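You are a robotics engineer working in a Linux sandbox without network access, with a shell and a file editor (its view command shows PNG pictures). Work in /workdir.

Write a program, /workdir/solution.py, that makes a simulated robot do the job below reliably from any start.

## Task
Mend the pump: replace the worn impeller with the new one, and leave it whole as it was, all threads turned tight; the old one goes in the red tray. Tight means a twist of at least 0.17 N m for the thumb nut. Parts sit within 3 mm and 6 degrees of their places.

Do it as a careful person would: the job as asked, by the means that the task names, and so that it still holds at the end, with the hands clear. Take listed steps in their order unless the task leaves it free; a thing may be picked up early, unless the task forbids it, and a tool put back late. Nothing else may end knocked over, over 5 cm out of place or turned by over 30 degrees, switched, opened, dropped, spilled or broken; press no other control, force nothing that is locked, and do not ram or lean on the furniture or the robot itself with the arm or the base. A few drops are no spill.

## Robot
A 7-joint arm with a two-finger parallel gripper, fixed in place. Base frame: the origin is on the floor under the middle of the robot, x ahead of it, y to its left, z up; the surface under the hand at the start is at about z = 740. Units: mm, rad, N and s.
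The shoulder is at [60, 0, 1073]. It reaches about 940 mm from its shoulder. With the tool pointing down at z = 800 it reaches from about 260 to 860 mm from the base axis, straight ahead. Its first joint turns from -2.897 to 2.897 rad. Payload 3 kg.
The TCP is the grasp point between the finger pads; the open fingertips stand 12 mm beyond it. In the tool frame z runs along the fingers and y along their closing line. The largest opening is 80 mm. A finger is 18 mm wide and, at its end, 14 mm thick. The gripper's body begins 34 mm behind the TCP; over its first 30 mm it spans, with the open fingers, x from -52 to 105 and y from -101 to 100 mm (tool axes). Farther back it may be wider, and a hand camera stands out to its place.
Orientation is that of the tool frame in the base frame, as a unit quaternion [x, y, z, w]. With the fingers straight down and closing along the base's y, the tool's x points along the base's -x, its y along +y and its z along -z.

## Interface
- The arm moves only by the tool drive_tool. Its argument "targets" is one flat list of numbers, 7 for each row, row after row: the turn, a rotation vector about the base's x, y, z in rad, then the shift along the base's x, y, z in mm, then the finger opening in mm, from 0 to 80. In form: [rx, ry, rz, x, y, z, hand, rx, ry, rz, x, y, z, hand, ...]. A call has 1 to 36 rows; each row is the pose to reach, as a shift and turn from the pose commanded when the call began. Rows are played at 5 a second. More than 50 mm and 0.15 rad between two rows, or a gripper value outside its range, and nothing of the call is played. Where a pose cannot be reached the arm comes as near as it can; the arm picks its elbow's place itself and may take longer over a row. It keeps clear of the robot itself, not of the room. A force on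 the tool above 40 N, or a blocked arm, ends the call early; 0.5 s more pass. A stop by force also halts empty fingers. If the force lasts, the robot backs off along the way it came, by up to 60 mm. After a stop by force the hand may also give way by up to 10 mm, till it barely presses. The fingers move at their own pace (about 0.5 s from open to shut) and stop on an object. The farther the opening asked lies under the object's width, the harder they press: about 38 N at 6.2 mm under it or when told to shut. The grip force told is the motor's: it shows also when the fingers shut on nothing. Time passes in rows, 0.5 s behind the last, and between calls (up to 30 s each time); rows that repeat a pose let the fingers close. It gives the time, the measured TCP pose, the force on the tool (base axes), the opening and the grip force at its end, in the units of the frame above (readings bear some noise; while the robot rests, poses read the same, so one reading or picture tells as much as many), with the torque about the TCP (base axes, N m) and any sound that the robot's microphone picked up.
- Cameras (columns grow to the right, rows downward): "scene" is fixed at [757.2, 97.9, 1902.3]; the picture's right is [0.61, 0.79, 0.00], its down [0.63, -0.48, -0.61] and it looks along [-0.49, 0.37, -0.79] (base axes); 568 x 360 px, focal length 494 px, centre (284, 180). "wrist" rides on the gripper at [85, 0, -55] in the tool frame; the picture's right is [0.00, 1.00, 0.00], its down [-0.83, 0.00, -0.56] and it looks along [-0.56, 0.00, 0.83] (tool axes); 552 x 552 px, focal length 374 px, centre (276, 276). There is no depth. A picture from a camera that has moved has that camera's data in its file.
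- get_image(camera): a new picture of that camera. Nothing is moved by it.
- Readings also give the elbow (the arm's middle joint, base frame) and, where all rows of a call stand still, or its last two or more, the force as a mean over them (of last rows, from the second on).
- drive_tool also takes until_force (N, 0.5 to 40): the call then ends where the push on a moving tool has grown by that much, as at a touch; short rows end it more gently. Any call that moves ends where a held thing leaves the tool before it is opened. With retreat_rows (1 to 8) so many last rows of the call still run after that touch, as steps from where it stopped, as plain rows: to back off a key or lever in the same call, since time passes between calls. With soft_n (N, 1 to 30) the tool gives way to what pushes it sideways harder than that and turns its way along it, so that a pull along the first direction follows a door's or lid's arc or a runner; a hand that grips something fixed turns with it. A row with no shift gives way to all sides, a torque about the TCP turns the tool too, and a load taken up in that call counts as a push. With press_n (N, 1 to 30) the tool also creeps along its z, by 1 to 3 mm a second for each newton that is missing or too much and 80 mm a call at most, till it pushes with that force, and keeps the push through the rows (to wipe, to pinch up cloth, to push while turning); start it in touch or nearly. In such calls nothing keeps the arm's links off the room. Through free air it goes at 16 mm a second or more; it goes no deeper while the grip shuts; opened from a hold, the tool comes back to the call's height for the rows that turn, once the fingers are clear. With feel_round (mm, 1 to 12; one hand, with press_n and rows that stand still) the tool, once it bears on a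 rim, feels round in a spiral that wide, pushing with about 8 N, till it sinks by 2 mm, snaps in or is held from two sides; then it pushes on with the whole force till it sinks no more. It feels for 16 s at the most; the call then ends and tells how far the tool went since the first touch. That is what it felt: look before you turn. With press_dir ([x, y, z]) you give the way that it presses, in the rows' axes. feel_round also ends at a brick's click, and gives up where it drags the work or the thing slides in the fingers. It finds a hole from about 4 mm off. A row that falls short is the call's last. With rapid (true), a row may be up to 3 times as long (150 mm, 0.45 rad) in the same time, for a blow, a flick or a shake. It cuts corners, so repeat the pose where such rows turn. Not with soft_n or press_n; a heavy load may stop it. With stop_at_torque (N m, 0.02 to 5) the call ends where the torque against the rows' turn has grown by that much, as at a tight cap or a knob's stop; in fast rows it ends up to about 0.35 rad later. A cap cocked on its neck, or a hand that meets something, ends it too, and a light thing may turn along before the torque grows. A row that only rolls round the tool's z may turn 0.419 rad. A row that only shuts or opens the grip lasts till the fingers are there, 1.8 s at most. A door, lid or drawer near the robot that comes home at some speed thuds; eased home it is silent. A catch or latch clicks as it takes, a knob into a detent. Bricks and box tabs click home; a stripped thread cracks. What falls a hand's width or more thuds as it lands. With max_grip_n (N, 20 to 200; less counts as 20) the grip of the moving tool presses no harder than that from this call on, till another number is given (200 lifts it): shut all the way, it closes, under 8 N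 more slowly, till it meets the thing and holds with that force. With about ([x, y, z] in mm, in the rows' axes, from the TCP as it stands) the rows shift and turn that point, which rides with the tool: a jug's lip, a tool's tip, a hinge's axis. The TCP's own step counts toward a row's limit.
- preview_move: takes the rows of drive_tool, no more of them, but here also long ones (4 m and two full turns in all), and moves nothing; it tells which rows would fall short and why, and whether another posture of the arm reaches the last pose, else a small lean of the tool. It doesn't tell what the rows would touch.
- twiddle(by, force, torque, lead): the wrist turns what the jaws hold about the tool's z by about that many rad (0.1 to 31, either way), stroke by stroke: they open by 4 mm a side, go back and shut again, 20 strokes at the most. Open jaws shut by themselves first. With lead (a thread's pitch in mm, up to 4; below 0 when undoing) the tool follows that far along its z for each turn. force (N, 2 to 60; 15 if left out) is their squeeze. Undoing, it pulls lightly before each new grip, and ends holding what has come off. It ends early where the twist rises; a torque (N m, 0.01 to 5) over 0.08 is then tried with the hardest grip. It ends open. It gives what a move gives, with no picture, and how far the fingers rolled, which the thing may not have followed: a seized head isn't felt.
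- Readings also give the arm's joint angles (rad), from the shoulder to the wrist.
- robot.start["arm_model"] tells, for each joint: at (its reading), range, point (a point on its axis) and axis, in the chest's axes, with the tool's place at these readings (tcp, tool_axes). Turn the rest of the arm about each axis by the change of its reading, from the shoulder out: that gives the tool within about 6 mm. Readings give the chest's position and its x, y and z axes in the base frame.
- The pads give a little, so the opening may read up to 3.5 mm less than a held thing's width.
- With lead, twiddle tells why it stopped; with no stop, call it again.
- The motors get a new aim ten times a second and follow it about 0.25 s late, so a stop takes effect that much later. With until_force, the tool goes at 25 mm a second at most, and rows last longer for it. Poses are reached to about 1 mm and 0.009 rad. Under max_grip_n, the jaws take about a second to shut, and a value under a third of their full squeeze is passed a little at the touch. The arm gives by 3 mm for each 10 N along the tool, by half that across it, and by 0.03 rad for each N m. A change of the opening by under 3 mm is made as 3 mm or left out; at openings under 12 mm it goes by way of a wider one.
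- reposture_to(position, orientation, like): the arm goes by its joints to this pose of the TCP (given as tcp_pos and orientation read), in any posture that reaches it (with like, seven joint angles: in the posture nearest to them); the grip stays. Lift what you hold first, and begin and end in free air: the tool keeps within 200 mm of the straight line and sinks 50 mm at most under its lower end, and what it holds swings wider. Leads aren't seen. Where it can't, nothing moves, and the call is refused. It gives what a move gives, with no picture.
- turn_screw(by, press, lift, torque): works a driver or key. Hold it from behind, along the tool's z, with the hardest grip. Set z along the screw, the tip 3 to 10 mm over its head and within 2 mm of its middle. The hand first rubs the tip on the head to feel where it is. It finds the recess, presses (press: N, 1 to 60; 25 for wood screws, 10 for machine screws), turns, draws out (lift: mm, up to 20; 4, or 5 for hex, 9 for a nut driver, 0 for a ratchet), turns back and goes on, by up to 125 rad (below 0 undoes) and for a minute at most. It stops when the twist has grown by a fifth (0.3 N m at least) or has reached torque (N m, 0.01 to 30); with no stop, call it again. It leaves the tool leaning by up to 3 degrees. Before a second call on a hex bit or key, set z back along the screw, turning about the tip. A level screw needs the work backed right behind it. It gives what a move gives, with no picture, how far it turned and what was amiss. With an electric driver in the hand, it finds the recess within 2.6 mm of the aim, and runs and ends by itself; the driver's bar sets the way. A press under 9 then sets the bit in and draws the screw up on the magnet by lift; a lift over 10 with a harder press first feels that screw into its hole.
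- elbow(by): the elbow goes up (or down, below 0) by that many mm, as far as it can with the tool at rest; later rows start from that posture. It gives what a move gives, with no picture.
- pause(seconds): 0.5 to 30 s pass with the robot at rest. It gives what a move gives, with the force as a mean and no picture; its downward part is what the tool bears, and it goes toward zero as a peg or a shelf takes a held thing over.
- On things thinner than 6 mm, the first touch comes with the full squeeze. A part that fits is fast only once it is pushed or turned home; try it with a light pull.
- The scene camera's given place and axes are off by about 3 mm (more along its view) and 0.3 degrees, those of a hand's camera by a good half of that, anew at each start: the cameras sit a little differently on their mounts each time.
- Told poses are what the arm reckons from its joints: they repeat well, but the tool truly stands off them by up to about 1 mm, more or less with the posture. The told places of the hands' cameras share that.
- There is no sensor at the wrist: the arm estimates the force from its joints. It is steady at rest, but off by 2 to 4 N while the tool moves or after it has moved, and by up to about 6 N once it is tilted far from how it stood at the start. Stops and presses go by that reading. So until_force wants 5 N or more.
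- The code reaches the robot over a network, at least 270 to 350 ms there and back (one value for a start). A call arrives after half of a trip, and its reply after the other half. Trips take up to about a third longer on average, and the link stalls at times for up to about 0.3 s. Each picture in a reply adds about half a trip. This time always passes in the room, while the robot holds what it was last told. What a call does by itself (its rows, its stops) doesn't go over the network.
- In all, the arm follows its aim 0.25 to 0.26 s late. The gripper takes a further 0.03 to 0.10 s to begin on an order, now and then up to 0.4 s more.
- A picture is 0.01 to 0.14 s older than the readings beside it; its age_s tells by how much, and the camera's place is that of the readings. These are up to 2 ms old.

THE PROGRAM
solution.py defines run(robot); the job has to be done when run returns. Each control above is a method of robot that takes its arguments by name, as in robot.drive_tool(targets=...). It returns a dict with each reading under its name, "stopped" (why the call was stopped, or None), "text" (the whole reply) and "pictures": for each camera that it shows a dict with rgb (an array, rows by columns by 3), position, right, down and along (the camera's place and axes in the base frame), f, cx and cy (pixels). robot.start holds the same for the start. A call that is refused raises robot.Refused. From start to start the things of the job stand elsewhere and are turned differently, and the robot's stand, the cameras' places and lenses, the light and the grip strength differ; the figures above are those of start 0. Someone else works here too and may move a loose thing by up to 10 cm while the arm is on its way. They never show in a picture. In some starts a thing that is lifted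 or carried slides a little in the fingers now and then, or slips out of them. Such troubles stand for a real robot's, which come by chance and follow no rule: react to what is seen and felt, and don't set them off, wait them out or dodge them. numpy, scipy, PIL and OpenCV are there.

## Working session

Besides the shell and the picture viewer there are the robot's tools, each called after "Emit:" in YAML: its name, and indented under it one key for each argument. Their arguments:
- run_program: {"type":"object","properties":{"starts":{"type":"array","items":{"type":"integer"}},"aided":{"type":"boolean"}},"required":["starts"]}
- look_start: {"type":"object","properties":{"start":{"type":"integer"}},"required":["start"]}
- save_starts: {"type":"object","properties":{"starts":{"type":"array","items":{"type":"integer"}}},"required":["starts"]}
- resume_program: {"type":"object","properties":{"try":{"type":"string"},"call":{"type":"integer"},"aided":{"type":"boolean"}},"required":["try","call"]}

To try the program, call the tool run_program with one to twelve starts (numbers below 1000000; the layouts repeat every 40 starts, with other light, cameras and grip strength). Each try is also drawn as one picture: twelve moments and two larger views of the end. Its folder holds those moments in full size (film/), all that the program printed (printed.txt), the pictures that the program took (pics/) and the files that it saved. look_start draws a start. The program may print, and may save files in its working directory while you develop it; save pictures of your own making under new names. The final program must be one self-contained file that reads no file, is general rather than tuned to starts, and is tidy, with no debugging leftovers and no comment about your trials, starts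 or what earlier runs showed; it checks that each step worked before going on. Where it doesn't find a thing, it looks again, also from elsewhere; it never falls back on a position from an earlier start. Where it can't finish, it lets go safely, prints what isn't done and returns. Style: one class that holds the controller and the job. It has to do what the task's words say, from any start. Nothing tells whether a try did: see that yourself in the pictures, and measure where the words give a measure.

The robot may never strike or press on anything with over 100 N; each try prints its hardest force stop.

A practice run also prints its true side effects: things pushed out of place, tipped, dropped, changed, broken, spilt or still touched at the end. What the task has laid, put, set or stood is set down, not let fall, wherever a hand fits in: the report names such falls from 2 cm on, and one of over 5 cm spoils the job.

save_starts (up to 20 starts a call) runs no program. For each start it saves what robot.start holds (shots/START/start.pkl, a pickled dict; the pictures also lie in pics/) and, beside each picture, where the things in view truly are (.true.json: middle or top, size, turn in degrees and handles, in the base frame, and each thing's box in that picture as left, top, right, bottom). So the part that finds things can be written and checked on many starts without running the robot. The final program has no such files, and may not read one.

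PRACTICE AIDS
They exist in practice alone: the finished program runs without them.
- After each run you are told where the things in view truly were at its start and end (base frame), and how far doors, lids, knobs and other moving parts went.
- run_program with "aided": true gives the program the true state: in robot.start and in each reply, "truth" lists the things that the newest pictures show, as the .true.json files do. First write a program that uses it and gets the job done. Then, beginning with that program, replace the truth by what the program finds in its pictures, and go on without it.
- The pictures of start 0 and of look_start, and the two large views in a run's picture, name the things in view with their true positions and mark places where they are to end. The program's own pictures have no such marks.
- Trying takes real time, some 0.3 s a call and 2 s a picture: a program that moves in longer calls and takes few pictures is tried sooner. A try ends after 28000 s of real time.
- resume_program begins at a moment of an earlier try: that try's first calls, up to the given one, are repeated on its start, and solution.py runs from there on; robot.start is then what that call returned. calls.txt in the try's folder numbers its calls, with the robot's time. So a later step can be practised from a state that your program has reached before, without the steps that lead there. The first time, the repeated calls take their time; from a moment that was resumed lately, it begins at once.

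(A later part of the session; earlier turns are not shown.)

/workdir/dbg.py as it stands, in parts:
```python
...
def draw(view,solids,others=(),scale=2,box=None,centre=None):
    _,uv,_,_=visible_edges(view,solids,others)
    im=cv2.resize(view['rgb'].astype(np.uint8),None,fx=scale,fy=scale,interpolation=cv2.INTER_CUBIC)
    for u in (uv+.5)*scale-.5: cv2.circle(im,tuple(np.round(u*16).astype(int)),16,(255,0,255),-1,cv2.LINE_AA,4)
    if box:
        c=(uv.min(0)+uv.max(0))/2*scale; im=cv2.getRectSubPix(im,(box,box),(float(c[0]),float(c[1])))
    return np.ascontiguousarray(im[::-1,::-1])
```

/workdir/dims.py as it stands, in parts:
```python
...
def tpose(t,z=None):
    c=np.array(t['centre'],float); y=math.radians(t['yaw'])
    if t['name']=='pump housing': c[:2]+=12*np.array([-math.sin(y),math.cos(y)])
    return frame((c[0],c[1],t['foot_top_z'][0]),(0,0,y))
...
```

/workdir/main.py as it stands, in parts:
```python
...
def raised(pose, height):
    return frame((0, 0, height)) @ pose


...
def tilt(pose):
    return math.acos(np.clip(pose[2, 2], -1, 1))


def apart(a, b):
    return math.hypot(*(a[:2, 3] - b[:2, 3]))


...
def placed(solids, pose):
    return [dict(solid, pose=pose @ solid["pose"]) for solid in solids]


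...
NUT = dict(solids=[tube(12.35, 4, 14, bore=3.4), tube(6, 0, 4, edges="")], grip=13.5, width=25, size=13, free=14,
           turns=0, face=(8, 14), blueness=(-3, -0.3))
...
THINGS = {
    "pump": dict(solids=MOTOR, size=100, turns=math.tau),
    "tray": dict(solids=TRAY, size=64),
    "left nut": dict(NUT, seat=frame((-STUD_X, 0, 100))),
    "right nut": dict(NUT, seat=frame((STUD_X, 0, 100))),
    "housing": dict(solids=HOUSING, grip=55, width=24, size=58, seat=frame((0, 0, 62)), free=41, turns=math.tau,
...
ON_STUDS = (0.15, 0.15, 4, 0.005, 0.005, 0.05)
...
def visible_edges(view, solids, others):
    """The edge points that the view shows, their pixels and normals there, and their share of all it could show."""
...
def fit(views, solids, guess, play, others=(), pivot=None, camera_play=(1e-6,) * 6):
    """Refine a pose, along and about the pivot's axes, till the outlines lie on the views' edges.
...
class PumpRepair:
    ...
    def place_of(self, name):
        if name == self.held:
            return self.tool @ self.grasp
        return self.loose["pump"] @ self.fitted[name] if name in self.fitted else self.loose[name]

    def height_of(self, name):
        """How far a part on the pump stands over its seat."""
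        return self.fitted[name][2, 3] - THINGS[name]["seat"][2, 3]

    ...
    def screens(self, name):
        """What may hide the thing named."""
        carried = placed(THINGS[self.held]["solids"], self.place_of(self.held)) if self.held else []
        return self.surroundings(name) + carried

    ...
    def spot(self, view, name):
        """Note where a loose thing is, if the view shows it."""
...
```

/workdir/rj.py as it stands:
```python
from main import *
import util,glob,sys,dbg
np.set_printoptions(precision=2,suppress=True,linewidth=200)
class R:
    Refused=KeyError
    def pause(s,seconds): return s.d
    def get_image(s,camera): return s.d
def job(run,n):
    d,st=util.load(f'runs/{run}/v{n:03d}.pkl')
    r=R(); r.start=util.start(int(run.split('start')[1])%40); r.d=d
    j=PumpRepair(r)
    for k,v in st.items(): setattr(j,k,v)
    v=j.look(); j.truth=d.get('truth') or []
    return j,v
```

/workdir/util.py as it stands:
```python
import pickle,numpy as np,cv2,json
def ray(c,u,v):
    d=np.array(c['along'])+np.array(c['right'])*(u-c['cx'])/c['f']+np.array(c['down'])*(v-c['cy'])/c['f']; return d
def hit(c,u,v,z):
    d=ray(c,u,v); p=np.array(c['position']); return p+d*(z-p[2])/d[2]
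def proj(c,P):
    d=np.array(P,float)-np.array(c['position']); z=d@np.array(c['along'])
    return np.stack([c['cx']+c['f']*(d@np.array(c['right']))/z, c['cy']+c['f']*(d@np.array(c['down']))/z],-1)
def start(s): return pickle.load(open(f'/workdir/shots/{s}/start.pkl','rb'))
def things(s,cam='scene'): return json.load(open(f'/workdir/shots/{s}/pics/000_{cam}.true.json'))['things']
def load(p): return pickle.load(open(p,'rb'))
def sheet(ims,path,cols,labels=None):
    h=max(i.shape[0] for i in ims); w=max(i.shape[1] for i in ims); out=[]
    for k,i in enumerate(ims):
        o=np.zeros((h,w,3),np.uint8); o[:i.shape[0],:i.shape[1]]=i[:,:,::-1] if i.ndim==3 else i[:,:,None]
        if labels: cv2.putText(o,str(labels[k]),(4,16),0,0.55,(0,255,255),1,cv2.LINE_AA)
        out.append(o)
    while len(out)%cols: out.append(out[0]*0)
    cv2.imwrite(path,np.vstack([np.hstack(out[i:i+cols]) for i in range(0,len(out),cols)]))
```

View /workdir/runs/024_start8/film.png

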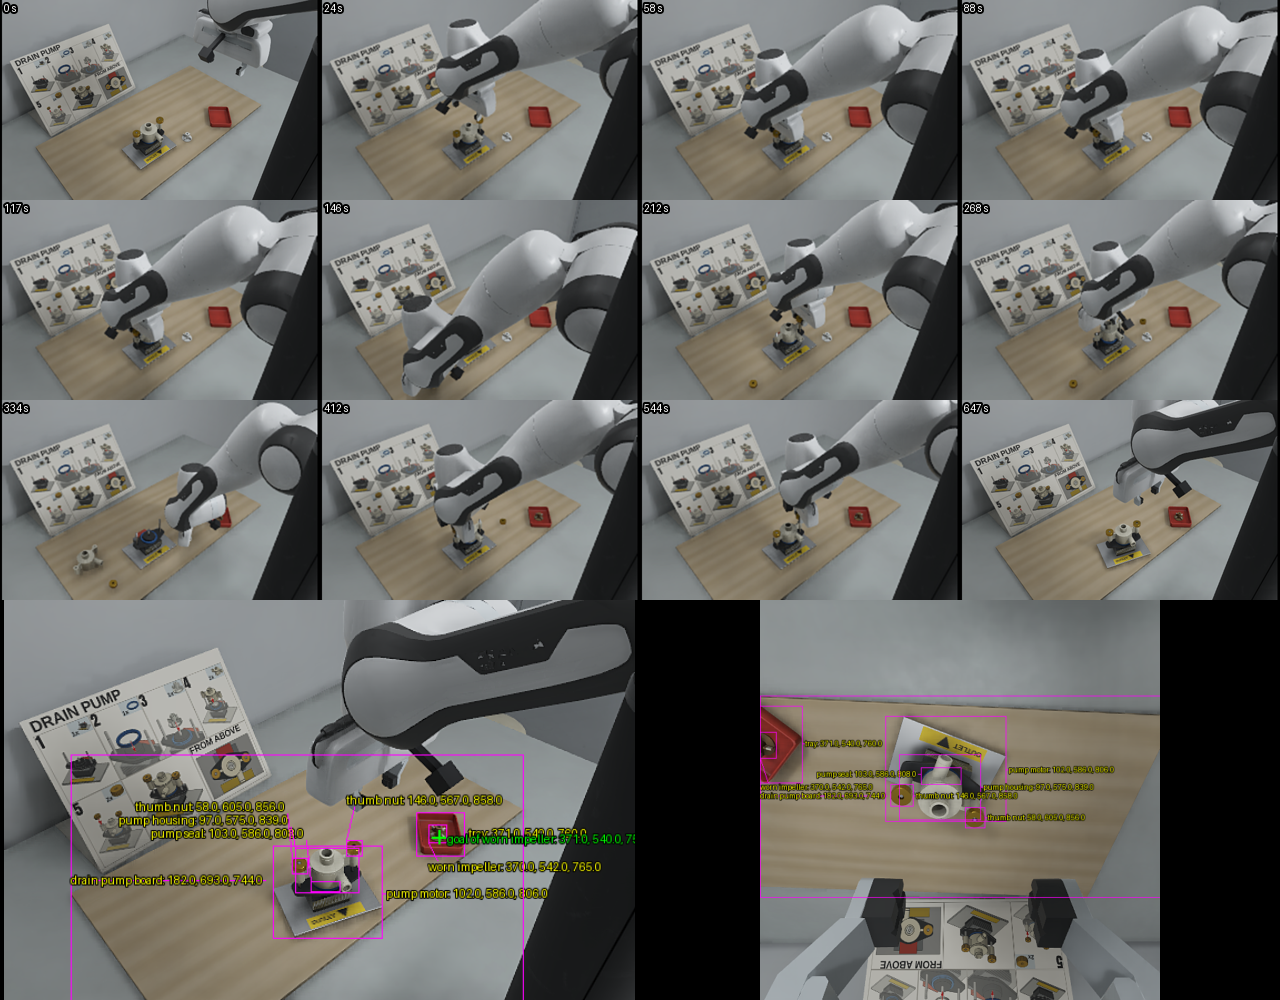

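```bash
cd /workdir; awk '$1>535 && $1<640' runs/024_start8/log.txt | cut -c1-200; echo; awk '$1>690' runs/024_start22/log.txt | cut -c1-200; cat runs/024_start22/printed.txt
```

```text
 542.4 LOOK 52 [120.0, 622.7, 883.3] w 24.1
 542.4    grasp right nut 0.79 [-0.27 -0.12 13.6 ] tilt 0.018 err [-1.46  1.   -0.29] 68.0 1
 542.4    match pump 0.73  [ 71.92 626.06 748.41] err [-1.08  0.06 -0.59] -0.2 0
 546.3    drive {'until_force': 6} [120.0, 621.6, 867.9] aim [119.2  621.94 864.63] F [-0.9, 0.5, 1.1] Tz 0.03 w 24.1 44.1 q7 -1.236 stopped in row 6: the force on the tool changed by 
 550.4 LOOK 53 [119.1, 621.8, 908.1] w 37.0
 550.4    match pump 0.71  [ 71.81 626.24 748.22] err [-1.19  0.24 -0.78] 0.5 0
 550.4    match right nut 0.85  [118.76 622.46 853.25] err [-2.24  1.46 -1.75] -103.5 0
 556.3 LOOK 54 [119.2, 622.3, 898.6] w 34.0
 556.3    match pump 0.58  [ 72.35 625.58 748.32] err [-0.65 -0.42 -0.68] 0.5 0
 559.2    drive {'until_force': 10} [119.2, 622.3, 865.9] aim [119.08 621.91 865.78] F [-1.5, -0.7, -0.2] Tz 0.07 w 34.0 0.0 q7 -2.997  
 566.9    drive {'max_grip_n': 20} [118.9, 622.3, 866.1] aim [119.08 621.91 865.78] F [-0.9, -0.5, -0.3] Tz -0.14 w 32.9 0.2 q7 -2.995  
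 574.5    drive {'max_grip_n': 20} [118.7, 622.0, 865.7] aim [119.08 621.91 865.78] F [-1.0, 0.4, -0.2] Tz -0.26 w 32.9 0.1 q7 -2.993  
 581.8    drive {'max_grip_n': 20} [118.9, 622.6, 865.8] aim [119.08 621.91 865.78] F [-0.7, 0.3, -0.8] Tz -0.16 w 32.9 0.1 q7 -2.997  
 589.1    drive {'max_grip_n': 20} [119.4, 621.9, 865.8] aim [119.08 621.91 865.78] F [-0.2, 1.1, 0.1] Tz -0.18 w 32.9 0.0 q7 -2.988  
 596.3    drive {'max_grip_n': 20} [119.4, 622.4, 865.1] aim [119.08 621.91 865.78] F [-1.2, -0.4, -0.9] Tz -0.12 w 32.9 0.0 q7 -2.993  
 605.5 LOOK 55 [118.8, 622.6, 899.0] w 35.9
 605.5    match pump 0.68  [ 71.71 626.56 748.29] err [-1.29  0.56 -0.71] 0.1 0
 605.5    match pump 0.75  [ 71.61 626.65 748.36] err [-1.39  0.65 -0.64] 0.1 0
 605.5    match right nut 0.37  [118.88 621.86 850.79] err [-1.12  0.86 -0.21] 166.1 0
 605.5 RECOVER None
 612.0 LOOK 56 [118.3, 621.8, 982.6] w 40.8
 612.0    match right nut 0.8  [119.41 621.96 849.41] err [-0.59  0.96 -1.59] 166.1 0
 615.3 LOOK 57 [119.8, 621.7, 895.1] w 40.8
 615.3    match right nut 0.77  [119.8  622.93 849.57] err [-0.2   1.93 -1.43] 166.1 0
 615.3    match right nut 0.76  [119.86 621.56 850.91] err [-0.14  0.56 -0.09] 166.0 0
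 618.9    drive {'until_force': 10} [119.1, 621.7, 864.2] aim [119.77 621.6  864.41] F [-0.8, -1.0, -0.8] Tz -0.27 w 40.8 0.1 q7 -0.337  
 620.3    drive {'max_grip_n': 45} [119.6, 621.5, 864.2] aim [119.77 621.6  864.41] F [-0.7, -0.9, -0.4] Tz -0.29 w 24.0 43.5 q7 -0.337  
 622.9 LOOK 58 [119.1, 621.9, 874.5] w 24.0
 622.9    grasp right nut 0.83 [ 0.23 -0.83 14.13] tilt 0.066 err [0.06 0.85 1.37] 168.2 4
 628.1 LOOK 59 [121.0, 621.7, 893.0] w 24.4
 628.1    grasp right nut 0.55 [-1.56 -0.93  9.04] tilt 0.436 err [-0.84  1.75 12.01] 170.3 13
 628.1    match pump 0.07  [ 70.65 628.56 748.36] err [-16.35   1.56   1.36] 3.7 13
 634.0    drive {} [94.8, 555.4, 976.9] aim [  68.81  476.68 1078.8 ] F [-0.2, 0.7, -0.9] Tz 0.05 w 0.0 27.8 q7 -0.201 stopped in row 3: the held thing left the tool; th 
 634.0 RECOVER right nut
 636.8 RECOVER None
 639.6 RECOVER None

 691.3    drive {'until_force': 10} [204.5, 716.6, 865.1] aim [204.53 716.05 865.2 ] F [0.0, 0.1, 0.6] Tz 0.14 w 33.1 0.0 q7 -2.964  
 698.5    drive {'max_grip_n': 38} [204.4, 716.2, 864.3] aim [204.53 716.05 865.2 ] F [0.3, 0.0, -0.1] Tz -0.02 w 33.0 0.0 q7 -2.958  
 702.5 LOOK 63 [117.5, 676.3, 898.4] w 33.0
 702.5    match pump 0.74  [161.47 695.73 748.21] err [ 0.47 -0.27 -0.79] 0.4 0
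 705.3    drive {'until_force': 10} [118.8, 676.4, 866.3] aim [118.75 676.4  865.66] F [-0.5, 0.3, 1.0] Tz 0.13 w 33.0 0.1 q7 -2.915  
 712.7    drive {'max_grip_n': 38} [118.7, 676.1, 865.6] aim [118.75 676.4  865.66] F [0.3, 1.1, 0.0] Tz 0.02 w 33.2 0.0 q7 -2.897  
 716.5 LOOK 64 [205.3, 716.9, 898.6] w 33.2
 716.5    match pump 0.67  [159.9  695.48 748.7 ] err [-1.1  -0.52 -0.3 ] 0.2 0
 719.3    drive {'until_force': 10} [204.3, 716.7, 864.4] aim [204.27 715.94 865.34] F [-0.3, -0.4, -0.2] Tz 0.15 w 33.2 0.1 q7 -2.951  
 726.5    drive {'max_grip_n': 38} [205.3, 716.4, 864.4] aim [204.27 715.94 865.34] F [-0.6, 0.6, 0.1] Tz 0.1 w 32.9 0.0 q7 -2.951  
 730.5 LOOK 65 [117.1, 677.1, 898.4] w 32.9
 730.5    match pump 0.71  [161.09 696.17 748.02] err [ 0.09  0.17 -0.98] 0.6 0
 733.3    drive {'until_force': 10} [117.5, 677.5, 865.1] aim [117.99 677.53 865.44] F [0.4, -0.2, -0.2] Tz 0.1 w 32.9 0.0 q7 -2.909  
 740.7    drive {'max_grip_n': 38} [117.9, 676.9, 865.4] aim [117.99 677.53 865.44] F [-1.2, -0.3, 0.4] Tz 0.1 w 33.4 0.1 q7 -2.908  
 748.2 LOOK 66 [118.1, 677.6, 899.1] w 36.4
 748.2    match pump 0.67  [160.57 696.83 747.9 ] err [ 0.57 -0.17 -1.1 ] -0.1 0
 748.2    match pump 0.72  [160.55 696.87 747.97] err [ 0.55 -0.13 -1.03] -0.1 0
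 748.2    match left nut 0.39  [117.25 678.1  848.81] err [ 1.25  1.1  -0.19] 27.9 0
 748.2 RECOVER None
 757.8 LOOK 67 [205.1, 717.5, 896.9] w 34.0
 757.8    match pump 0.66  [159.35 695.99 748.49] err [-0.65 -1.01 -0.51] -0.4 0
 760.8    drive {'until_force': 10} [203.8, 715.4, 865.2] aim [203.97 715.71 865.17] F [-0.6, 0.2, -0.1] Tz 0.09 w 34.0 0.2 q7 -2.953  
 768.2    drive {'max_grip_n': 38} [204.3, 715.3, 865.3] aim [203.97 715.71 865.17] F [0.3, 0.7, 1.3] Tz 0.05 w 32.8 0.0 q7 -2.946  
 772.0 LOOK 68 [115.9, 677.1, 898.9] w 32.8
 772.0    match pump 0.78  [160.35 696.53 748.06] err [ 0.35 -0.47 -0.94] -0.1 0
 774.9    drive {'until_force': 10} [116.7, 678.0, 865.2] aim [117.11 678.12 865.47] F [0.1, -0.7, 0.6] Tz 0.23 w 32.8 0.0 q7 -2.901  
 782.1    drive {'max_grip_n': 38} [117.5, 678.1, 864.8] aim [117.11 678.12 865.47] F [0.0, 0.3, 0.7] Tz 0.06 w 33.5 0.1 q7 -2.901  
385 s: stopped in row 3: the held thing left the tool; the commanded pose is now the measured one
748 s: the left nut doesn't show on its stud
Traceback (most recent call last):
  File "solution.py", line 1041, in run
    spy = Spy(robot); spy.job = Dev(spy); spy.job.run()
                                          ~~~~~~~~~~~^^
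  File "solution.py", line 982, in run
    while steps and self.attempt(*steps[0][1:]):
                    ~~~~~~~~~~~~^^^^^^^^^^^^^^^
  File "solution.py", line 1027, in attempt
    s.log('STEP', step.__name__, *a); return super().attempt(step, *a)
                                             ~~~~~~~~~~~~~~~^^^^^^^^^^
  File "solution.py", line 964, in attempt
    step(*arguments)
    ~~~~^^^^^^^^^^^^
  File "solution.py", line 887, in tighten
    self.turn_nut(name, -STROKE, [38])
    ~~~~~~~~~~~~~^^^^^^^^^^^^^^^^^^^^^
  File "solution.py", line 855, in turn_nut
    self.fitted[name] = raised(THINGS[name]["seat"], np.clip(self.height_of(name) + lead, 0, THREAD_LENGTH))
                                                             ~~~~~~~~~~~~~~^^^^^^
  File "solution.py", line 524, in height_of
    return self.fitted[name][2, 3] - THINGS[name]["seat"][2, 3]
           ~~~~~~~~~~~^^^^^^
KeyError: 'left nut'
```

```bash
cd /workdir; awk '$1>225 && $1<330' runs/024_start13/log.txt | cut -c1-200; head -20 runs/024_start13/printed.txt
```

```text
 231.5    drive {'max_grip_n': 25} [781.3, -33.1, 866.4] aim [780.66 -33.04 866.68] F [0.0, -1.0, 0.1] Tz 0.08 w 33.2 0.1 q7 1.457  
 239.1    drive {'max_grip_n': 25} [780.9, -33.4, 866.8] aim [780.66 -33.04 866.68] F [0.9, -0.9, -0.3] Tz 0.14 w 32.9 0.0 q7 1.456  
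 241.5 LOOK 19 [781.1, -33.5, 909.3] w 40.9
 241.5    match pump 0.76  [815.04   0.38 749.67] err [0.04 0.38 0.67] -0.0 0
 241.5    match pump 0.74  [814.96   0.35 749.8 ] err [-0.04  0.35  0.8 ] -0.0 0
 241.5    match right nut 0.88  [781.05 -33.77 855.53] err [0.05 0.23 0.53] 61.0 0
 245.0    drive {'until_force': 10} [780.6, -33.9, 869.4] aim [781.06 -33.81 869.03] F [0.2, -1.2, 0.3] Tz 0.0 w 40.9 0.1 q7 1.391  
 246.5    drive {'max_grip_n': 45} [780.6, -33.7, 869.4] aim [781.06 -33.81 869.03] F [0.2, -1.1, 0.4] Tz 0.0 w 23.4 40.5 q7 1.391  
 247.9    drive {'until_force': 7} [780.3, -33.9, 874.6] aim [781.06 -33.81 875.03] F [0.6, 0.2, -0.8] Tz -0.03 w 23.4 40.7 q7 1.391  
 250.2 LOOK 20 [781.0, -33.7, 882.3] w 23.4
 250.2    grasp right nut 0.82 [-0.81  0.38 13.97] tilt 0.006 err [ 0.34 -0.55  0.33] 60.8 0
 258.4 LOOK 21 [781.1, 188.9, 785.9] w 23.4
 258.4    grasp right nut 0.77 [-0.34 -0.18 14.27] tilt 0.009 err [ 1.58 -0.07  0.63] 59.0 0
 262.8    drive {'until_force': 5} [782.8, 190.1, 763.4] aim [781.82 189.97 757.88] F [0.1, -0.5, -0.8] Tz 0.06 w 23.4 40.1 q7 -0.04 stopped in row 10: the force on the tool changed b 
 266.9 LOOK 22 [782.3, 190.5, 803.2] w 37.4
 266.9    match right nut 0.79  [782.46 189.91 749.2 ] err [ 0.46 -0.09  0.2 ] 59.1 0
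 266.9 STEP lay_aside housing
 272.9 LOOK 23 [814.6, -0.2, 907.1] w 40.6
 272.9    match pump 0.78  [814.84   0.05 749.64] err [-0.16  0.05  0.64] -0.0 0
 272.9    match pump 0.67  [814.96  -0.01 749.52] err [-0.04 -0.01  0.52] -0.1 0
 272.9    match housing 0.73  [814.76   0.04 811.68] err [ 0.28 -0.47  0.68] -0.0 0
 276.4    drive {'until_force': 10} [814.7, 0.1, 866.1] aim [814.59   0.06 866.68] F [-0.7, -0.4, 0.2] Tz 0.02 w 40.6 0.0 q7 0.719  
 277.8    drive {'max_grip_n': 45} [814.6, 0.2, 866.2] aim [814.59   0.06 866.68] F [-0.5, -0.2, 0.2] Tz 0.02 w 23.4 40.3 q7 0.721  
 279.2    drive {'until_force': 7} [814.4, -0.0, 872.8] aim [814.59   0.06 872.68] F [-0.1, -0.1, -0.3] Tz 0.0 w 23.4 39.5 q7 0.721  
 282.4 LOOK 24 [814.3, -0.0, 912.4] w 23.4
 282.4    grasp housing 0.69 [ 0.58 -0.1  54.06] tilt 0.008 err [-0.27 -0.34  1.33] -0.0 0
 289.6 LOOK 25 [765.3, 217.2, 825.4] w 23.1
 289.6    grasp housing 0.65 [ 0.7  -0.23 54.88] tilt 0.008 err [ 0.02 -0.47  1.52] 0.0 0
 292.6    drive {'until_force': 5} [765.3, 218.1, 818.7] aim [765.3  217.64 798.47] F [-0.3, -0.1, 0.2] Tz -0.05 w 23.4 40.0 q7 -0.028 stopped in row 3: the force on the tool changed by 
 292.6 RECOVER housing
 298.1 LOOK 26 [764.7, 217.4, 826.2] w 23.4
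 298.1    grasp housing 0.67 [ 0.27 -0.34 54.67] tilt 0.006 err [-0.4  -0.27  1.54] 0.0 1
 301.1    drive {'until_force': 5} [765.7, 217.4, 818.8] aim [764.98 217.53 798.26] F [-0.8, -0.7, 0.5] Tz -0.03 w 23.4 39.8 q7 -0.028 stopped in row 3: the force on the tool changed by 
 301.1 RECOVER housing
 306.7 LOOK 27 [764.5, 217.6, 826.1] w 23.4
 306.7    grasp housing 0.67 [ 0.09 -0.84 54.65] tilt 0.008 err [ 0.77 -0.02  1.45] -0.3 0
 309.8    drive {'until_force': 5} [765.0, 217.8, 818.7] aim [765.01 217.85 798.25] F [0.8, -0.2, 0.1] Tz -0.06 w 23.4 39.8 q7 -0.035 stopped in row 3: the force on the tool changed by 
 309.8 RECOVER housing
 315.4 LOOK 28 [765.0, 217.4, 825.8] w 23.4
 315.4    grasp housing 0.67 [ 0.37 -0.51 54.4 ] tilt 0.004 err [-0.7   0.2   1.41] -0.1 0
 318.4    drive {'until_force': 5} [765.0, 218.0, 818.7] aim [765.41 217.57 797.99] F [-0.1, -0.1, 0.2] Tz -0.01 w 23.4 40.0 q7 -0.035 stopped in row 3: the force on the tool changed by 
 318.4 RECOVER housing
 324.0 LOOK 29 [766.0, 217.9, 825.6] w 23.4
 324.0    grasp housing 0.67 [ 0.23 -0.77 54.42] tilt 0.002 err [-0.3   0.21  1.19] 0.2 0
 327.1    drive {'until_force': 5} [764.9, 217.5, 818.7] aim [765.19 217.77 798.02] F [-0.5, 0.1, 0.1] Tz -0.08 w 23.4 39.8 q7 -0.044 stopped in row 3: the force on the tool changed by 
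 327.1 RECOVER housing
293 s: the housing didn't touch down at the height of its place
301 s: the housing didn't touch down at the height of its place
310 s: the housing didn't touch down at the height of its place
318 s: the housing didn't touch down at the height of its place
327 s: the housing didn't touch down at the height of its place
338 s: the housing didn't touch down at the height of its place
344 s: the housing didn't touch down at the height of its place
352 s: the housing didn't touch down at the height of its place
361 s: the housing didn't touch down at the height of its place
370 s: the housing didn't touch down at the height of its place
378 s: the housing didn't touch down at the height of its place
386 s: the housing didn't touch down at the height of its place
Not done: take off the housing; put the worn impeller in the tray; fit the new impeller; fit the housing; screw on the left nut; screw on the right nut; tighten the nuts; put the pump back
```

View /workdir/runs/024_start13/film.png

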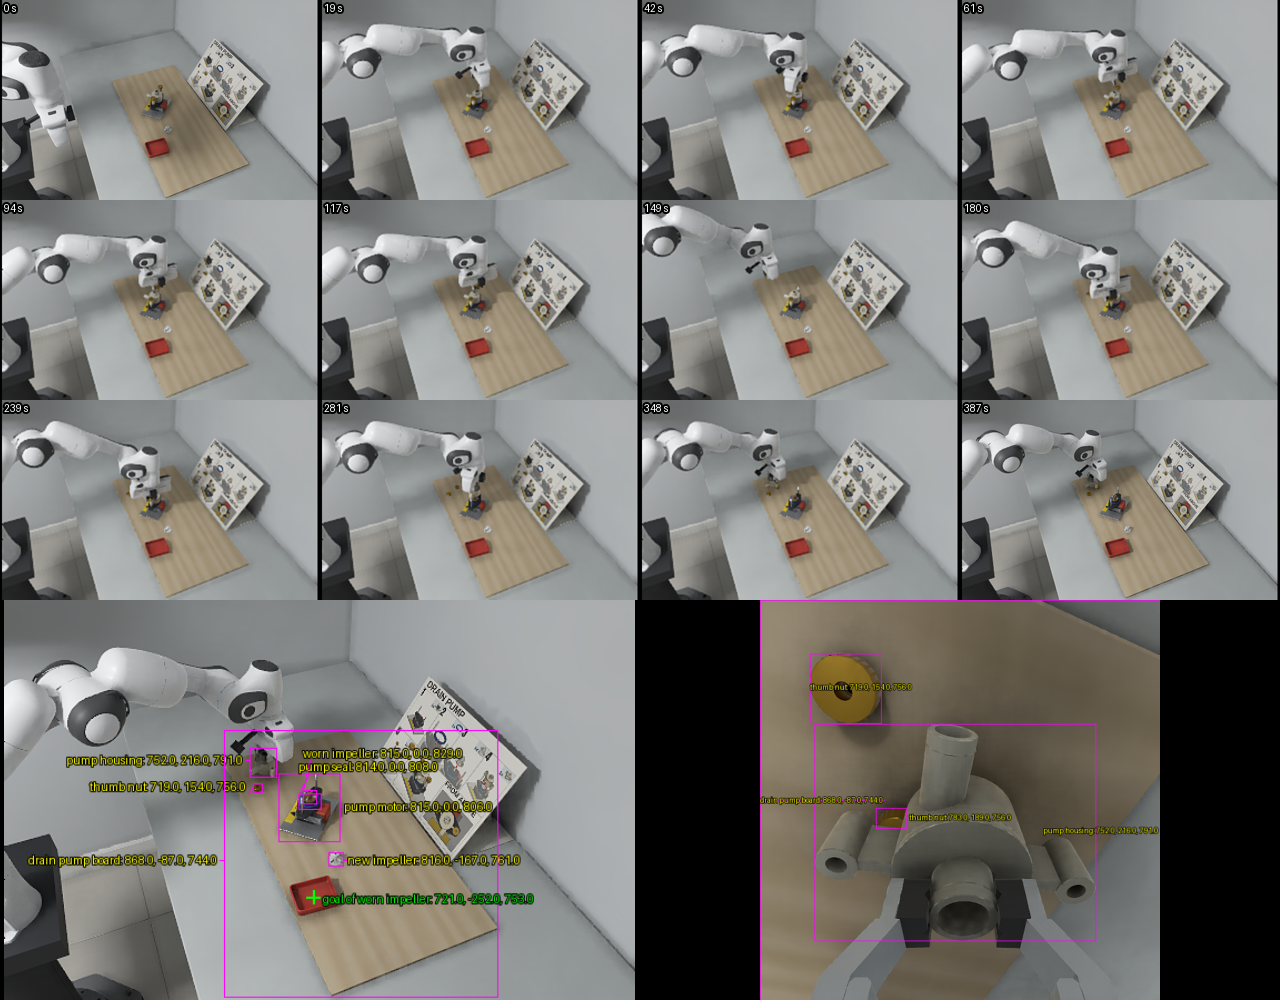

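```bash
cd /workdir; cat > a2.py <<'EOF'
from rj import *
from dims import tpose
ims=[];lab=[]
for run,n,name in (('024_start8',55,'right nut'),('024_start8',53,'right nut'),('024_start22',66,'left nut'),('024_start22',65,'left nut')):
    j,v=job(run,n)
    P=j.place_of(name)
    t=min([t for t in j.truth if t['name']=='thumb nut'],key=lambda t:apart(tpose(t),P)); T=tpose(t)
    p,s,_=fit([v],NUT['solids'],T,ON_STUDS,j.screens(name))
    share=visible_edges(v,placed(NUT['solids'],p),j.screens(name))[3]
    ims.append(dbg.draw(v,placed(NUT['solids'],p),j.screens(name),scale=2,box=400)); lab.append(f'{n} {s:.2f} share {share:.2f}')
    ims.append(cv2.resize(v['rgb'].astype(np.uint8)[::-1,::-1],(400,400))); lab.append('')
util.sheet(ims,'tmp/a.png',4,lab)
EOF
python3 a2.py
```

```text
(no output)
```

View /workdir/tmp/a.png

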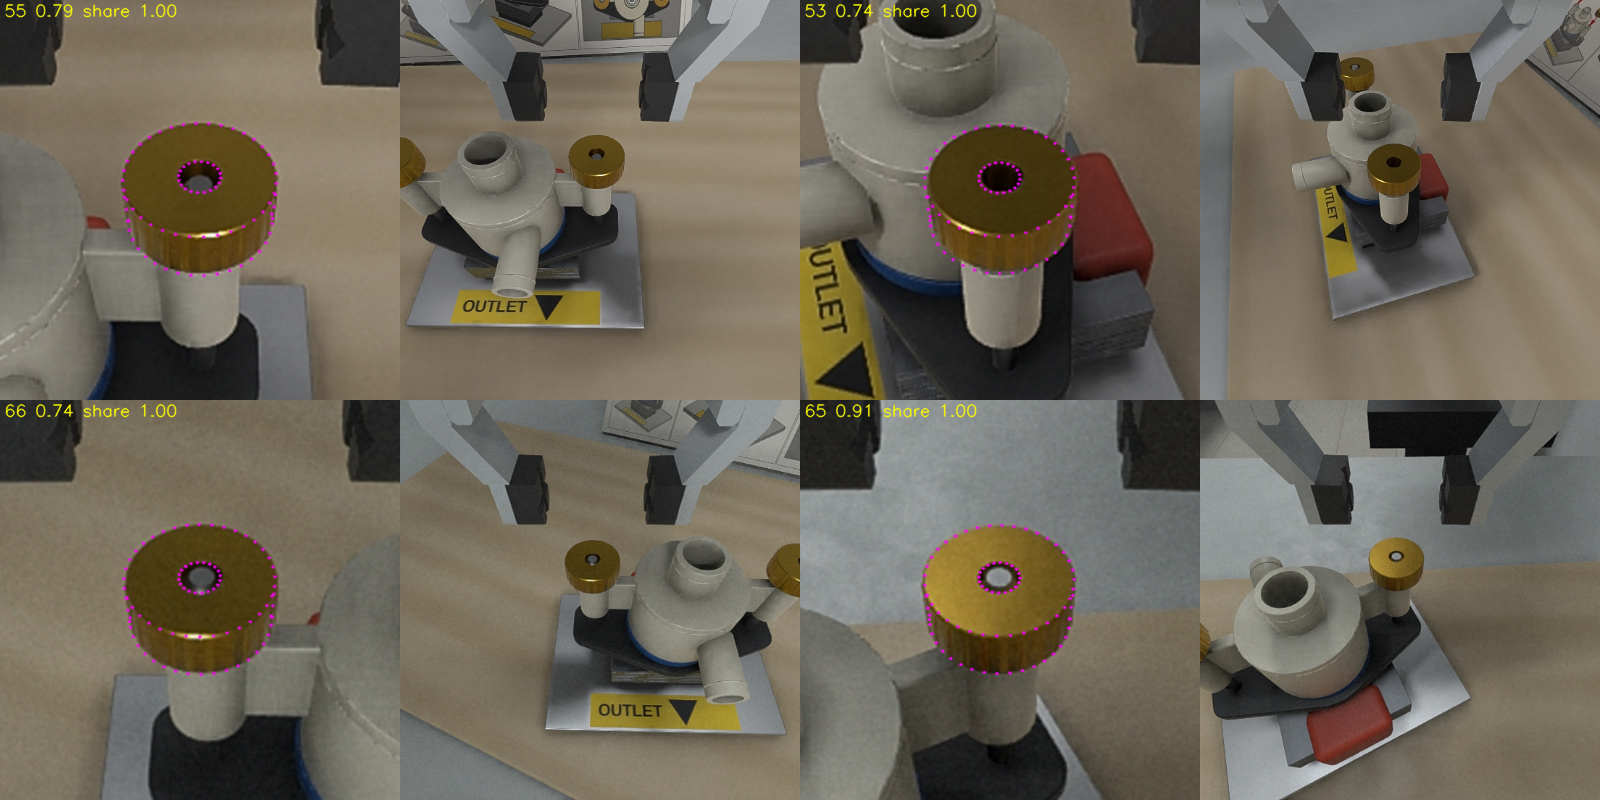

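```bash
cd /workdir; cat > a3.py <<'EOF'
from rj import *
from dims import tpose
ims=[];lab=[]
for run,n,name in (('024_start8',55,'right nut'),('024_start22',66,'left nut')):
    j,v=job(run,n)
    j.spot(v,'pump'); h=j.height_of(name); seat=THINGS[name]['seat']
    j.loose[name]=j.place_of(name); j.fitted.pop(name); j.spot(v,'pump')
    G=raised(j.loose['pump']@seat,h); print(h,G[:3,3])
    for play in (ON_STUDS,(.3,.3,4,.005,.005,.05),(.6,.6,4,.005,.005,.05),(1,1,4,.005,.005,.05)):
        p,s,_=fit([v],NUT['solids'],G,play,j.screens(name))
        share=visible_edges(v,placed(NUT['solids'],p),j.screens(name))[3]
        print(play,s,share,(p-G)[:3,3],tilt(p))
        ims.append(dbg.draw(v,placed(NUT['solids'],p),j.screens(name),scale=3,box=400)); lab.append(f'{n} {s:.2f} share {share:.2f}')
util.sheet(ims,'tmp/a.png',4,lab)
EOF
python3 a3.py
```

```text
0.766468260071349 [118.85 621.85 849.37]
(0.15, 0.15, 4, 0.005, 0.005, 0.05) 0.3712410278299009 1.0 [0.03 0.01 1.43] 0.004900653502597462
(0.3, 0.3, 4, 0.005, 0.005, 0.05) 0.716162025136126 1.0 [0.8  0.01 1.35] 0.0035224022162601456
(0.6, 0.6, 4, 0.005, 0.005, 0.05) 0.771197656629622 1.0 [1.15 0.11 1.25] 0.004675043334059446
(1, 1, 4, 0.005, 0.005, 0.05) 0.7649083342037534 1.0 [1.21 0.25 1.12] 0.005084153584732798
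0.0 [117.27 678.11 848.36]
(0.15, 0.15, 4, 0.005, 0.005, 0.05) 0.38741259495835917 1.0 [-0.02 -0.01  0.45] 0.009098149018570766
(0.3, 0.3, 4, 0.005, 0.005, 0.05) 0.7132975453340892 1.0 [-0.74 -0.33  0.2 ] 0.0072640883837862625
(0.6, 0.6, 4, 0.005, 0.005, 0.05) 0.7774453986091369 1.0 [-1.09 -0.4   0.11] 0.008614695915676266
(1, 1, 4, 0.005, 0.005, 0.05) 0.775404625523705 1.0 [-1.15 -0.36  0.05] 0.008996191155411372
```

View /workdir/tmp/a.png

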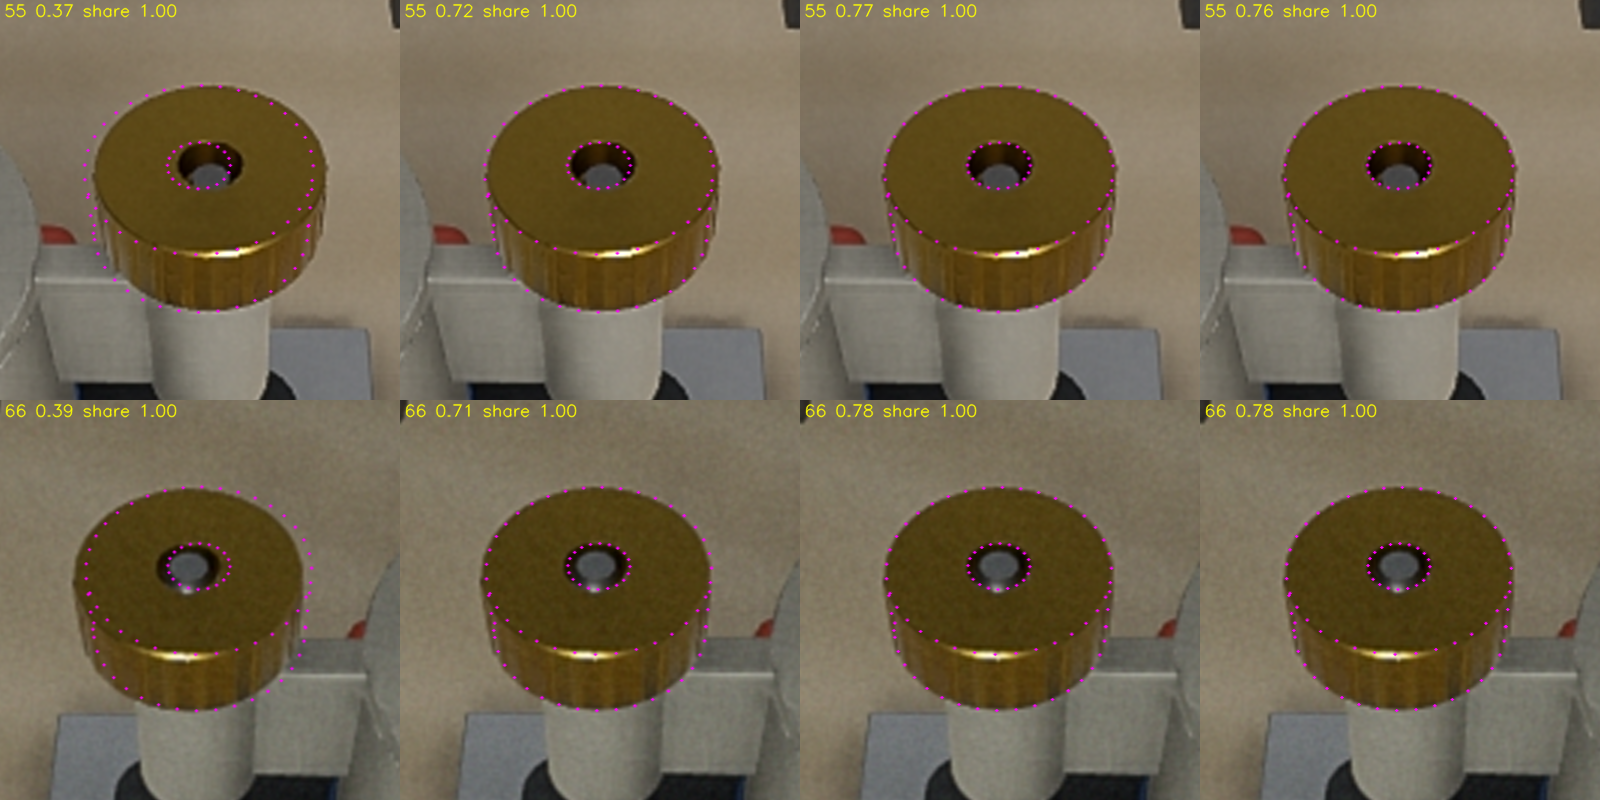

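```bash
cd /workdir; for s in 0 22; do grep -B6 -A8 "held thing left" runs/024_start$s/log.txt | cut -c1-190; echo; done; for s in 0 3 7 8 10 13 14 15 22 39; do echo "== $s"; grep "grasp" runs/024_start$s/log.txt | awk '{print $1,$3,$4,$5,$6,$7,$8,$9,$10,$11,$12}' | awk '{printf "%s | ", $0} END {print ""}' | sed 's/tilt/t/g; s/err//g; s/impeller/i/g; s/housing/h/g; s/ nut//g' | cut -c1-1400; done | head -8
```

```text
 397.2    match left nut 0.68  [-90.4  600.62 748.21] err [-0.4  -0.38 -0.79] 64.1 0
 397.2    match left nut 0.69  [-89.99 599.81 749.01] err [ 0.01 -1.19  0.01] 64.1 0
 400.6    drive {'until_force': 10} [-90.1, 599.9, 762.5] aim [-89.98 599.77 762.51] F [-0.6, 0.5, 2.1] Tz -0.11 w 41.3 0.1 q7 -0.141  
 402.0    drive {'max_grip_n': 45} [-90.0, 600.0, 762.7] aim [-89.98 599.77 762.51] F [-0.5, 0.3, 3.1] Tz -0.08 w 24.3 38.0 q7 -0.136  
 404.5 LOOK 42 [-90.1, 599.9, 777.3] w 24.3
 404.5    grasp left nut 0.79 [-0.84  0.21 14.62] tilt 0.011 err [-0.52 -0.41 -0.32] 64.0 0
 406.6    drive {} [-90.5, 599.9, 897.6] aim [-90.1  599.9  896.83] F [0.8, 1.2, 2.1] Tz -0.16 w 0.0 19.8 q7 -0.136 stopped in row 3: the held thing left the tool; th 
 406.6 RECOVER left nut
 411.6 LOOK 43 [-90.8, 600.4, 881.4] w 41.0
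 411.6    match left nut 0.7  [-90.69 601.09 748.34] err [ 0.31  0.09 -0.66] 46.1 0
 414.7 LOOK 44 [-90.4, 601.3, 794.1] w 41.0
 414.7    match left nut 0.67  [-90.93 600.96 748.3 ] err [ 0.07 -0.04 -0.7 ] 46.1 0
 414.7    match left nut 0.67  [-90.92 601.15 748.12] err [ 0.08  0.15 -0.88] 46.1 0
 418.1    drive {'until_force': 10} [-91.4, 601.4, 761.6] aim [-90.92 601.15 761.62] F [0.0, 1.5, 2.5] Tz -0.04 w 41.0 0.0 q7 -0.112  
 419.5    drive {'max_grip_n': 45} [-91.6, 601.2, 761.4] aim [-90.92 601.15 761.62] F [0.1, 1.3, 2.6] Tz -0.02 w 23.8 37.9 q7 -0.112  

 374.9    match housing 0.66  [-108.47  730.08  749.34] err [0.41 0.22 0.34] 0.1 0
 374.9    match housing 0.66  [-108.41  730.03  749.35] err [0.47 0.17 0.35] 0.1 0
 378.4    drive {'until_force': 10} [-107.9, 730.3, 804.6] aim [-108.32  729.86  804.35] F [-0.7, 0.1, -0.5] Tz 0.2 w 40.2 0.0 q7 0.115  
 379.9    drive {'max_grip_n': 45} [-107.9, 730.4, 804.8] aim [-108.32  729.86  804.35] F [-0.6, -0.1, -0.6] Tz 0.21 w 23.2 44.0 q7 0.115  
 382.5 LOOK 37 [-107.8, 730.1, 819.1] w 23.2
 382.5    grasp housing 0.63 [ 0.02 -0.36 55.48] tilt 0.003 err [0.2  0.35 0.62] 0.1 0
 384.7    drive {} [-107.9, 730.2, 939.0] aim [-107.8   730.1   938.27] F [-0.5, 0.1, -0.6] Tz 0.13 w 0.0 32.1 q7 0.099 stopped in row 3: the held thing left the tool; th 
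 384.7 RECOVER housing
 390.4 LOOK 38 [-108.2, 730.2, 923.9] w 40.0
 390.4    match housing 0.01  [-108.85  730.82  748.26] err [  9.27 -22.01  -0.74] 45.3 0
 390.4    match housing 0.67  [-117.58  752.82  749.19] err [ 0.53 -0.01  0.19] -0.3 0
 395.3 LOOK 39 [-117.0, 752.9, 923.5] w 40.0
 395.3    match housing 0.75  [-117.82  752.8   749.13] err [ 0.3  -0.03  0.13] -0.3 0
 398.5 LOOK 40 [-117.7, 752.6, 836.8] w 40.0
 398.5    match housing 0.65  [-117.78  752.79  749.13] err [ 0.33 -0.04  0.13] -0.2 0

== 0
139.3 left 0.76 [-0.21 -0.09 13.73] t 0.007  [ | 146.9 left 0.74 [ 0.7 -0.22 13.77] t 0.003  | 248.1 right 0.82 [-0.43 -0.41 13.56] t 0.008  [ | 254.9 right 0.78 [ 0.45 -0.44 13.45] t 0.007  | 277.8 h 0.65 [-0.11 -0.34 55.08] t 0.004  [ 0.69 | 284.0 h 0.66 [-0.05 -0.2 55.54] t 0.01  [ 0.02 | 307.0 worn i 0.56 [-0.49 -0.78 27.7 ] t 0.013  | 312.4 worn i 0.59 [-0.15 -0.67 27.68] t 0.01  [ | 315.6 worn i 0.56 [-0.39 -0.22 27.89] t 0.014  [ | 339.1 new i 0.6 [-1.57 -0.67 27.41] t 0.026  [ | 347.0 new i 0.61 [-1.77 -0.42 27.41] t 0.011  [ | 373.3 h 0.65 [-0.88 -0.29 54.95] t 0.004  [-0.3 -0.6 | 379.5 h 0.63 [-0.53 0.01 54.82] t 0.01  [ 0.98 | 404.5 left 0.79 [-0.84 0.21 14.62] t 0.011  [-0.52 | 422.0 left 0.75 [-0.44 -0.16 13.16] t 0.005  [ | 429.0 left 0.77 [-0.62 -0.28 13.21] t 0.005  [ | 523.2 right 0.77 [-0.75 -0.11 13.33] t 0.008  [ | 531.5 right 0.81 [-1.04 0.89 13.26] t 0.005  [-0.56 | 
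== 3
160.1 left 0.74 [-0.7 -0.21 12.83] t 0.005  [0.46 | 167.8 left 0.78 [-0.54 0.2 13.14] t 0.01  [-0.37 | 268.7 right 0.81 [-0.38 -0.08 13.02] t 0.006  [0.26 | 276.8 right 0.78 [-0.65 0.26 15.9 ] t 0.006  | 299.9 h 0.62 [-0.65 0.18 55.35] t 0.009  [0.29 0.68 | 306.6 h 0.65 [-0.66 0.08 55.41] t 0.005  [-0.58 0.17 | 331.5 worn i 0.6 [-0.67 0.21 27.78] t 0.019  [ | 336.7 worn i 0.55 [-0.56 0.46 27.72] t 0.014  [0.16 | 340.3 worn i 0.54 [-0.64 0.48 28.39] t 0.008  [0.55 | 365.0 new i 0.57 [ 0.27 0.67 27.23] t 0.023  | 372.4 new i 0.63 [ 0.35 0.44 27.49] t 0.01  | 397.6 h 0.65 [-0.82 0.46 54.05] t 0.009  [-0.15 0.68 | 404.1 h 0.62 [-0.43 0.23 54.39] t 0.005  [-0.2 0.4 | 432.4 left 0.77 [-0.46 0.35 14.62] t 0.011  [-0.49 | 440.4 left 0.81 [-1.4 0.1 15.07] t 0.009  [-0.88 | 533.7 right 0.8 [-0.63 0.26 13.91] t 0.006  [-0.26 | 541.2 right 0.78 [-1.21 0.2 14.19] t 0.005  [-0.88 | 
== 7
136.4 left 0.8 [-0.17 -0.27 13.35] t 0.001  [ | 144.2 left 0.79 [ 0.73 -0.46 13.28] t 0.005  | 244.1 right 0.75 [-1.3 -0.11 14.34] t 0.005  [ | 252.7 right 0.78 [-0.21 0.07 14.63] t 0.007  [ | 276.2 h 0.6 [-0.27 -0.35 54.18] t 0.01  [-0.16 -0.5 | 283.8 h 0.64 [ 0.05 0.32 54.32] t 0.007  [ | 309.9 worn i 0.61 [-1.12 -0.68 28.25] t 0.01  [ | 315.9 worn i 0.53 [-0.15 -0.35 28.51] t 0.018  [ | 319.3 worn i 0.56 [-0.25 -0.29 28.33] t 0.004  [ | 343.9 new i 0.59 [-0.31 -0.33 26.99] t 0.028  [ | 351.5 new i 0.64 [-1.5 -0.62 27.31] t 0.019  [ | 378.2 h 0.65 [-0.37 0.23 55.42] t 0.009  [0.12 0.1 | 405.6 h 0.52 [-0.28 -0.03 54.21] t 0.005  [ 0.15 | 419.8 h 0.44 [ 0.54 -0.84 53.3 ] t 0.006  | 447.2 left 0.77 [-1.25 -0.15 14.12] t 0.012  [ | 455.1 left 0.77 [-2. -0.65 14.4 ] t 0.007  | 464.9 left 0.77 [-2.23 -0.46 14.06] t 0.004  [ | 587.6 right 0.77 [-1.11 -0.27 14.25] t 0.002  [ | 593.9 right 0.79 [-1.07 0.39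 14.17] t 0.002  [ | 
== 8
129.5 left 0.76 [-0.41 0.16 13.26] t 0.003  [ | 137.8 left 0.78 [-0.16 -0.53 13.17] t 0.006  [-0.53 | 238.7 right 0.78 [-1.3 -0.05 14.65] t 0.003  [ | 246.7 right 0.8 [-0.89 -0.13 14.66] t 0.007  [-0.23 | 270.8 h 0.59 [-0.13 0.48 53.91] t 0.014  [-0.46 0.38 | 277.1 h 0.65 [ 0.16 0.49 54.1 ] t 0.003  | 302.1 worn i 0.67 [-1.11 0.08 27.75] t 0.035  [ | 307.9 worn i 0.57 [-1.01 -0.27 27.96] t 0.008  [-1.08 | 311.3 worn i 0.59 [-1.07 -0.55 27.79] t 0.007  [-0.58 | 336.1 new i 0.58 [-0.43 -0.41 27.31] t 0.036  [-0.53 | 344.2 new i 0.65 [-1.04 0.17 27.5 ] t 0.013  | 370.9 h 0.65 [-0.47 0.23 55.1 ] t 0.011  [-1.16 | 377.3 h 0.6 [-0.59 -0.22 55.66] t 0.001  [0.12 0.73 | 403.7 left 0.83 [-1.26 -0.73 13.09] t 0.004  [0.05 | 410.7 left 0.81 [-0.97 -0.33 13.28] t 0.003  [-1.32 | 534.9 right 0.78 [-0.85 0.06 13.35] t 0.011  [-0.32 | 542.4 right 0.79 [-0.27 -0.12 13.6 ] t 0.018  | 622.9 right 0.83 [ 0.23 -0.83 14.13] t 0.066  | 628.1 right 0.55 [-1.56 -0.93 9.04] t 0.436  [-0.84 | 
```

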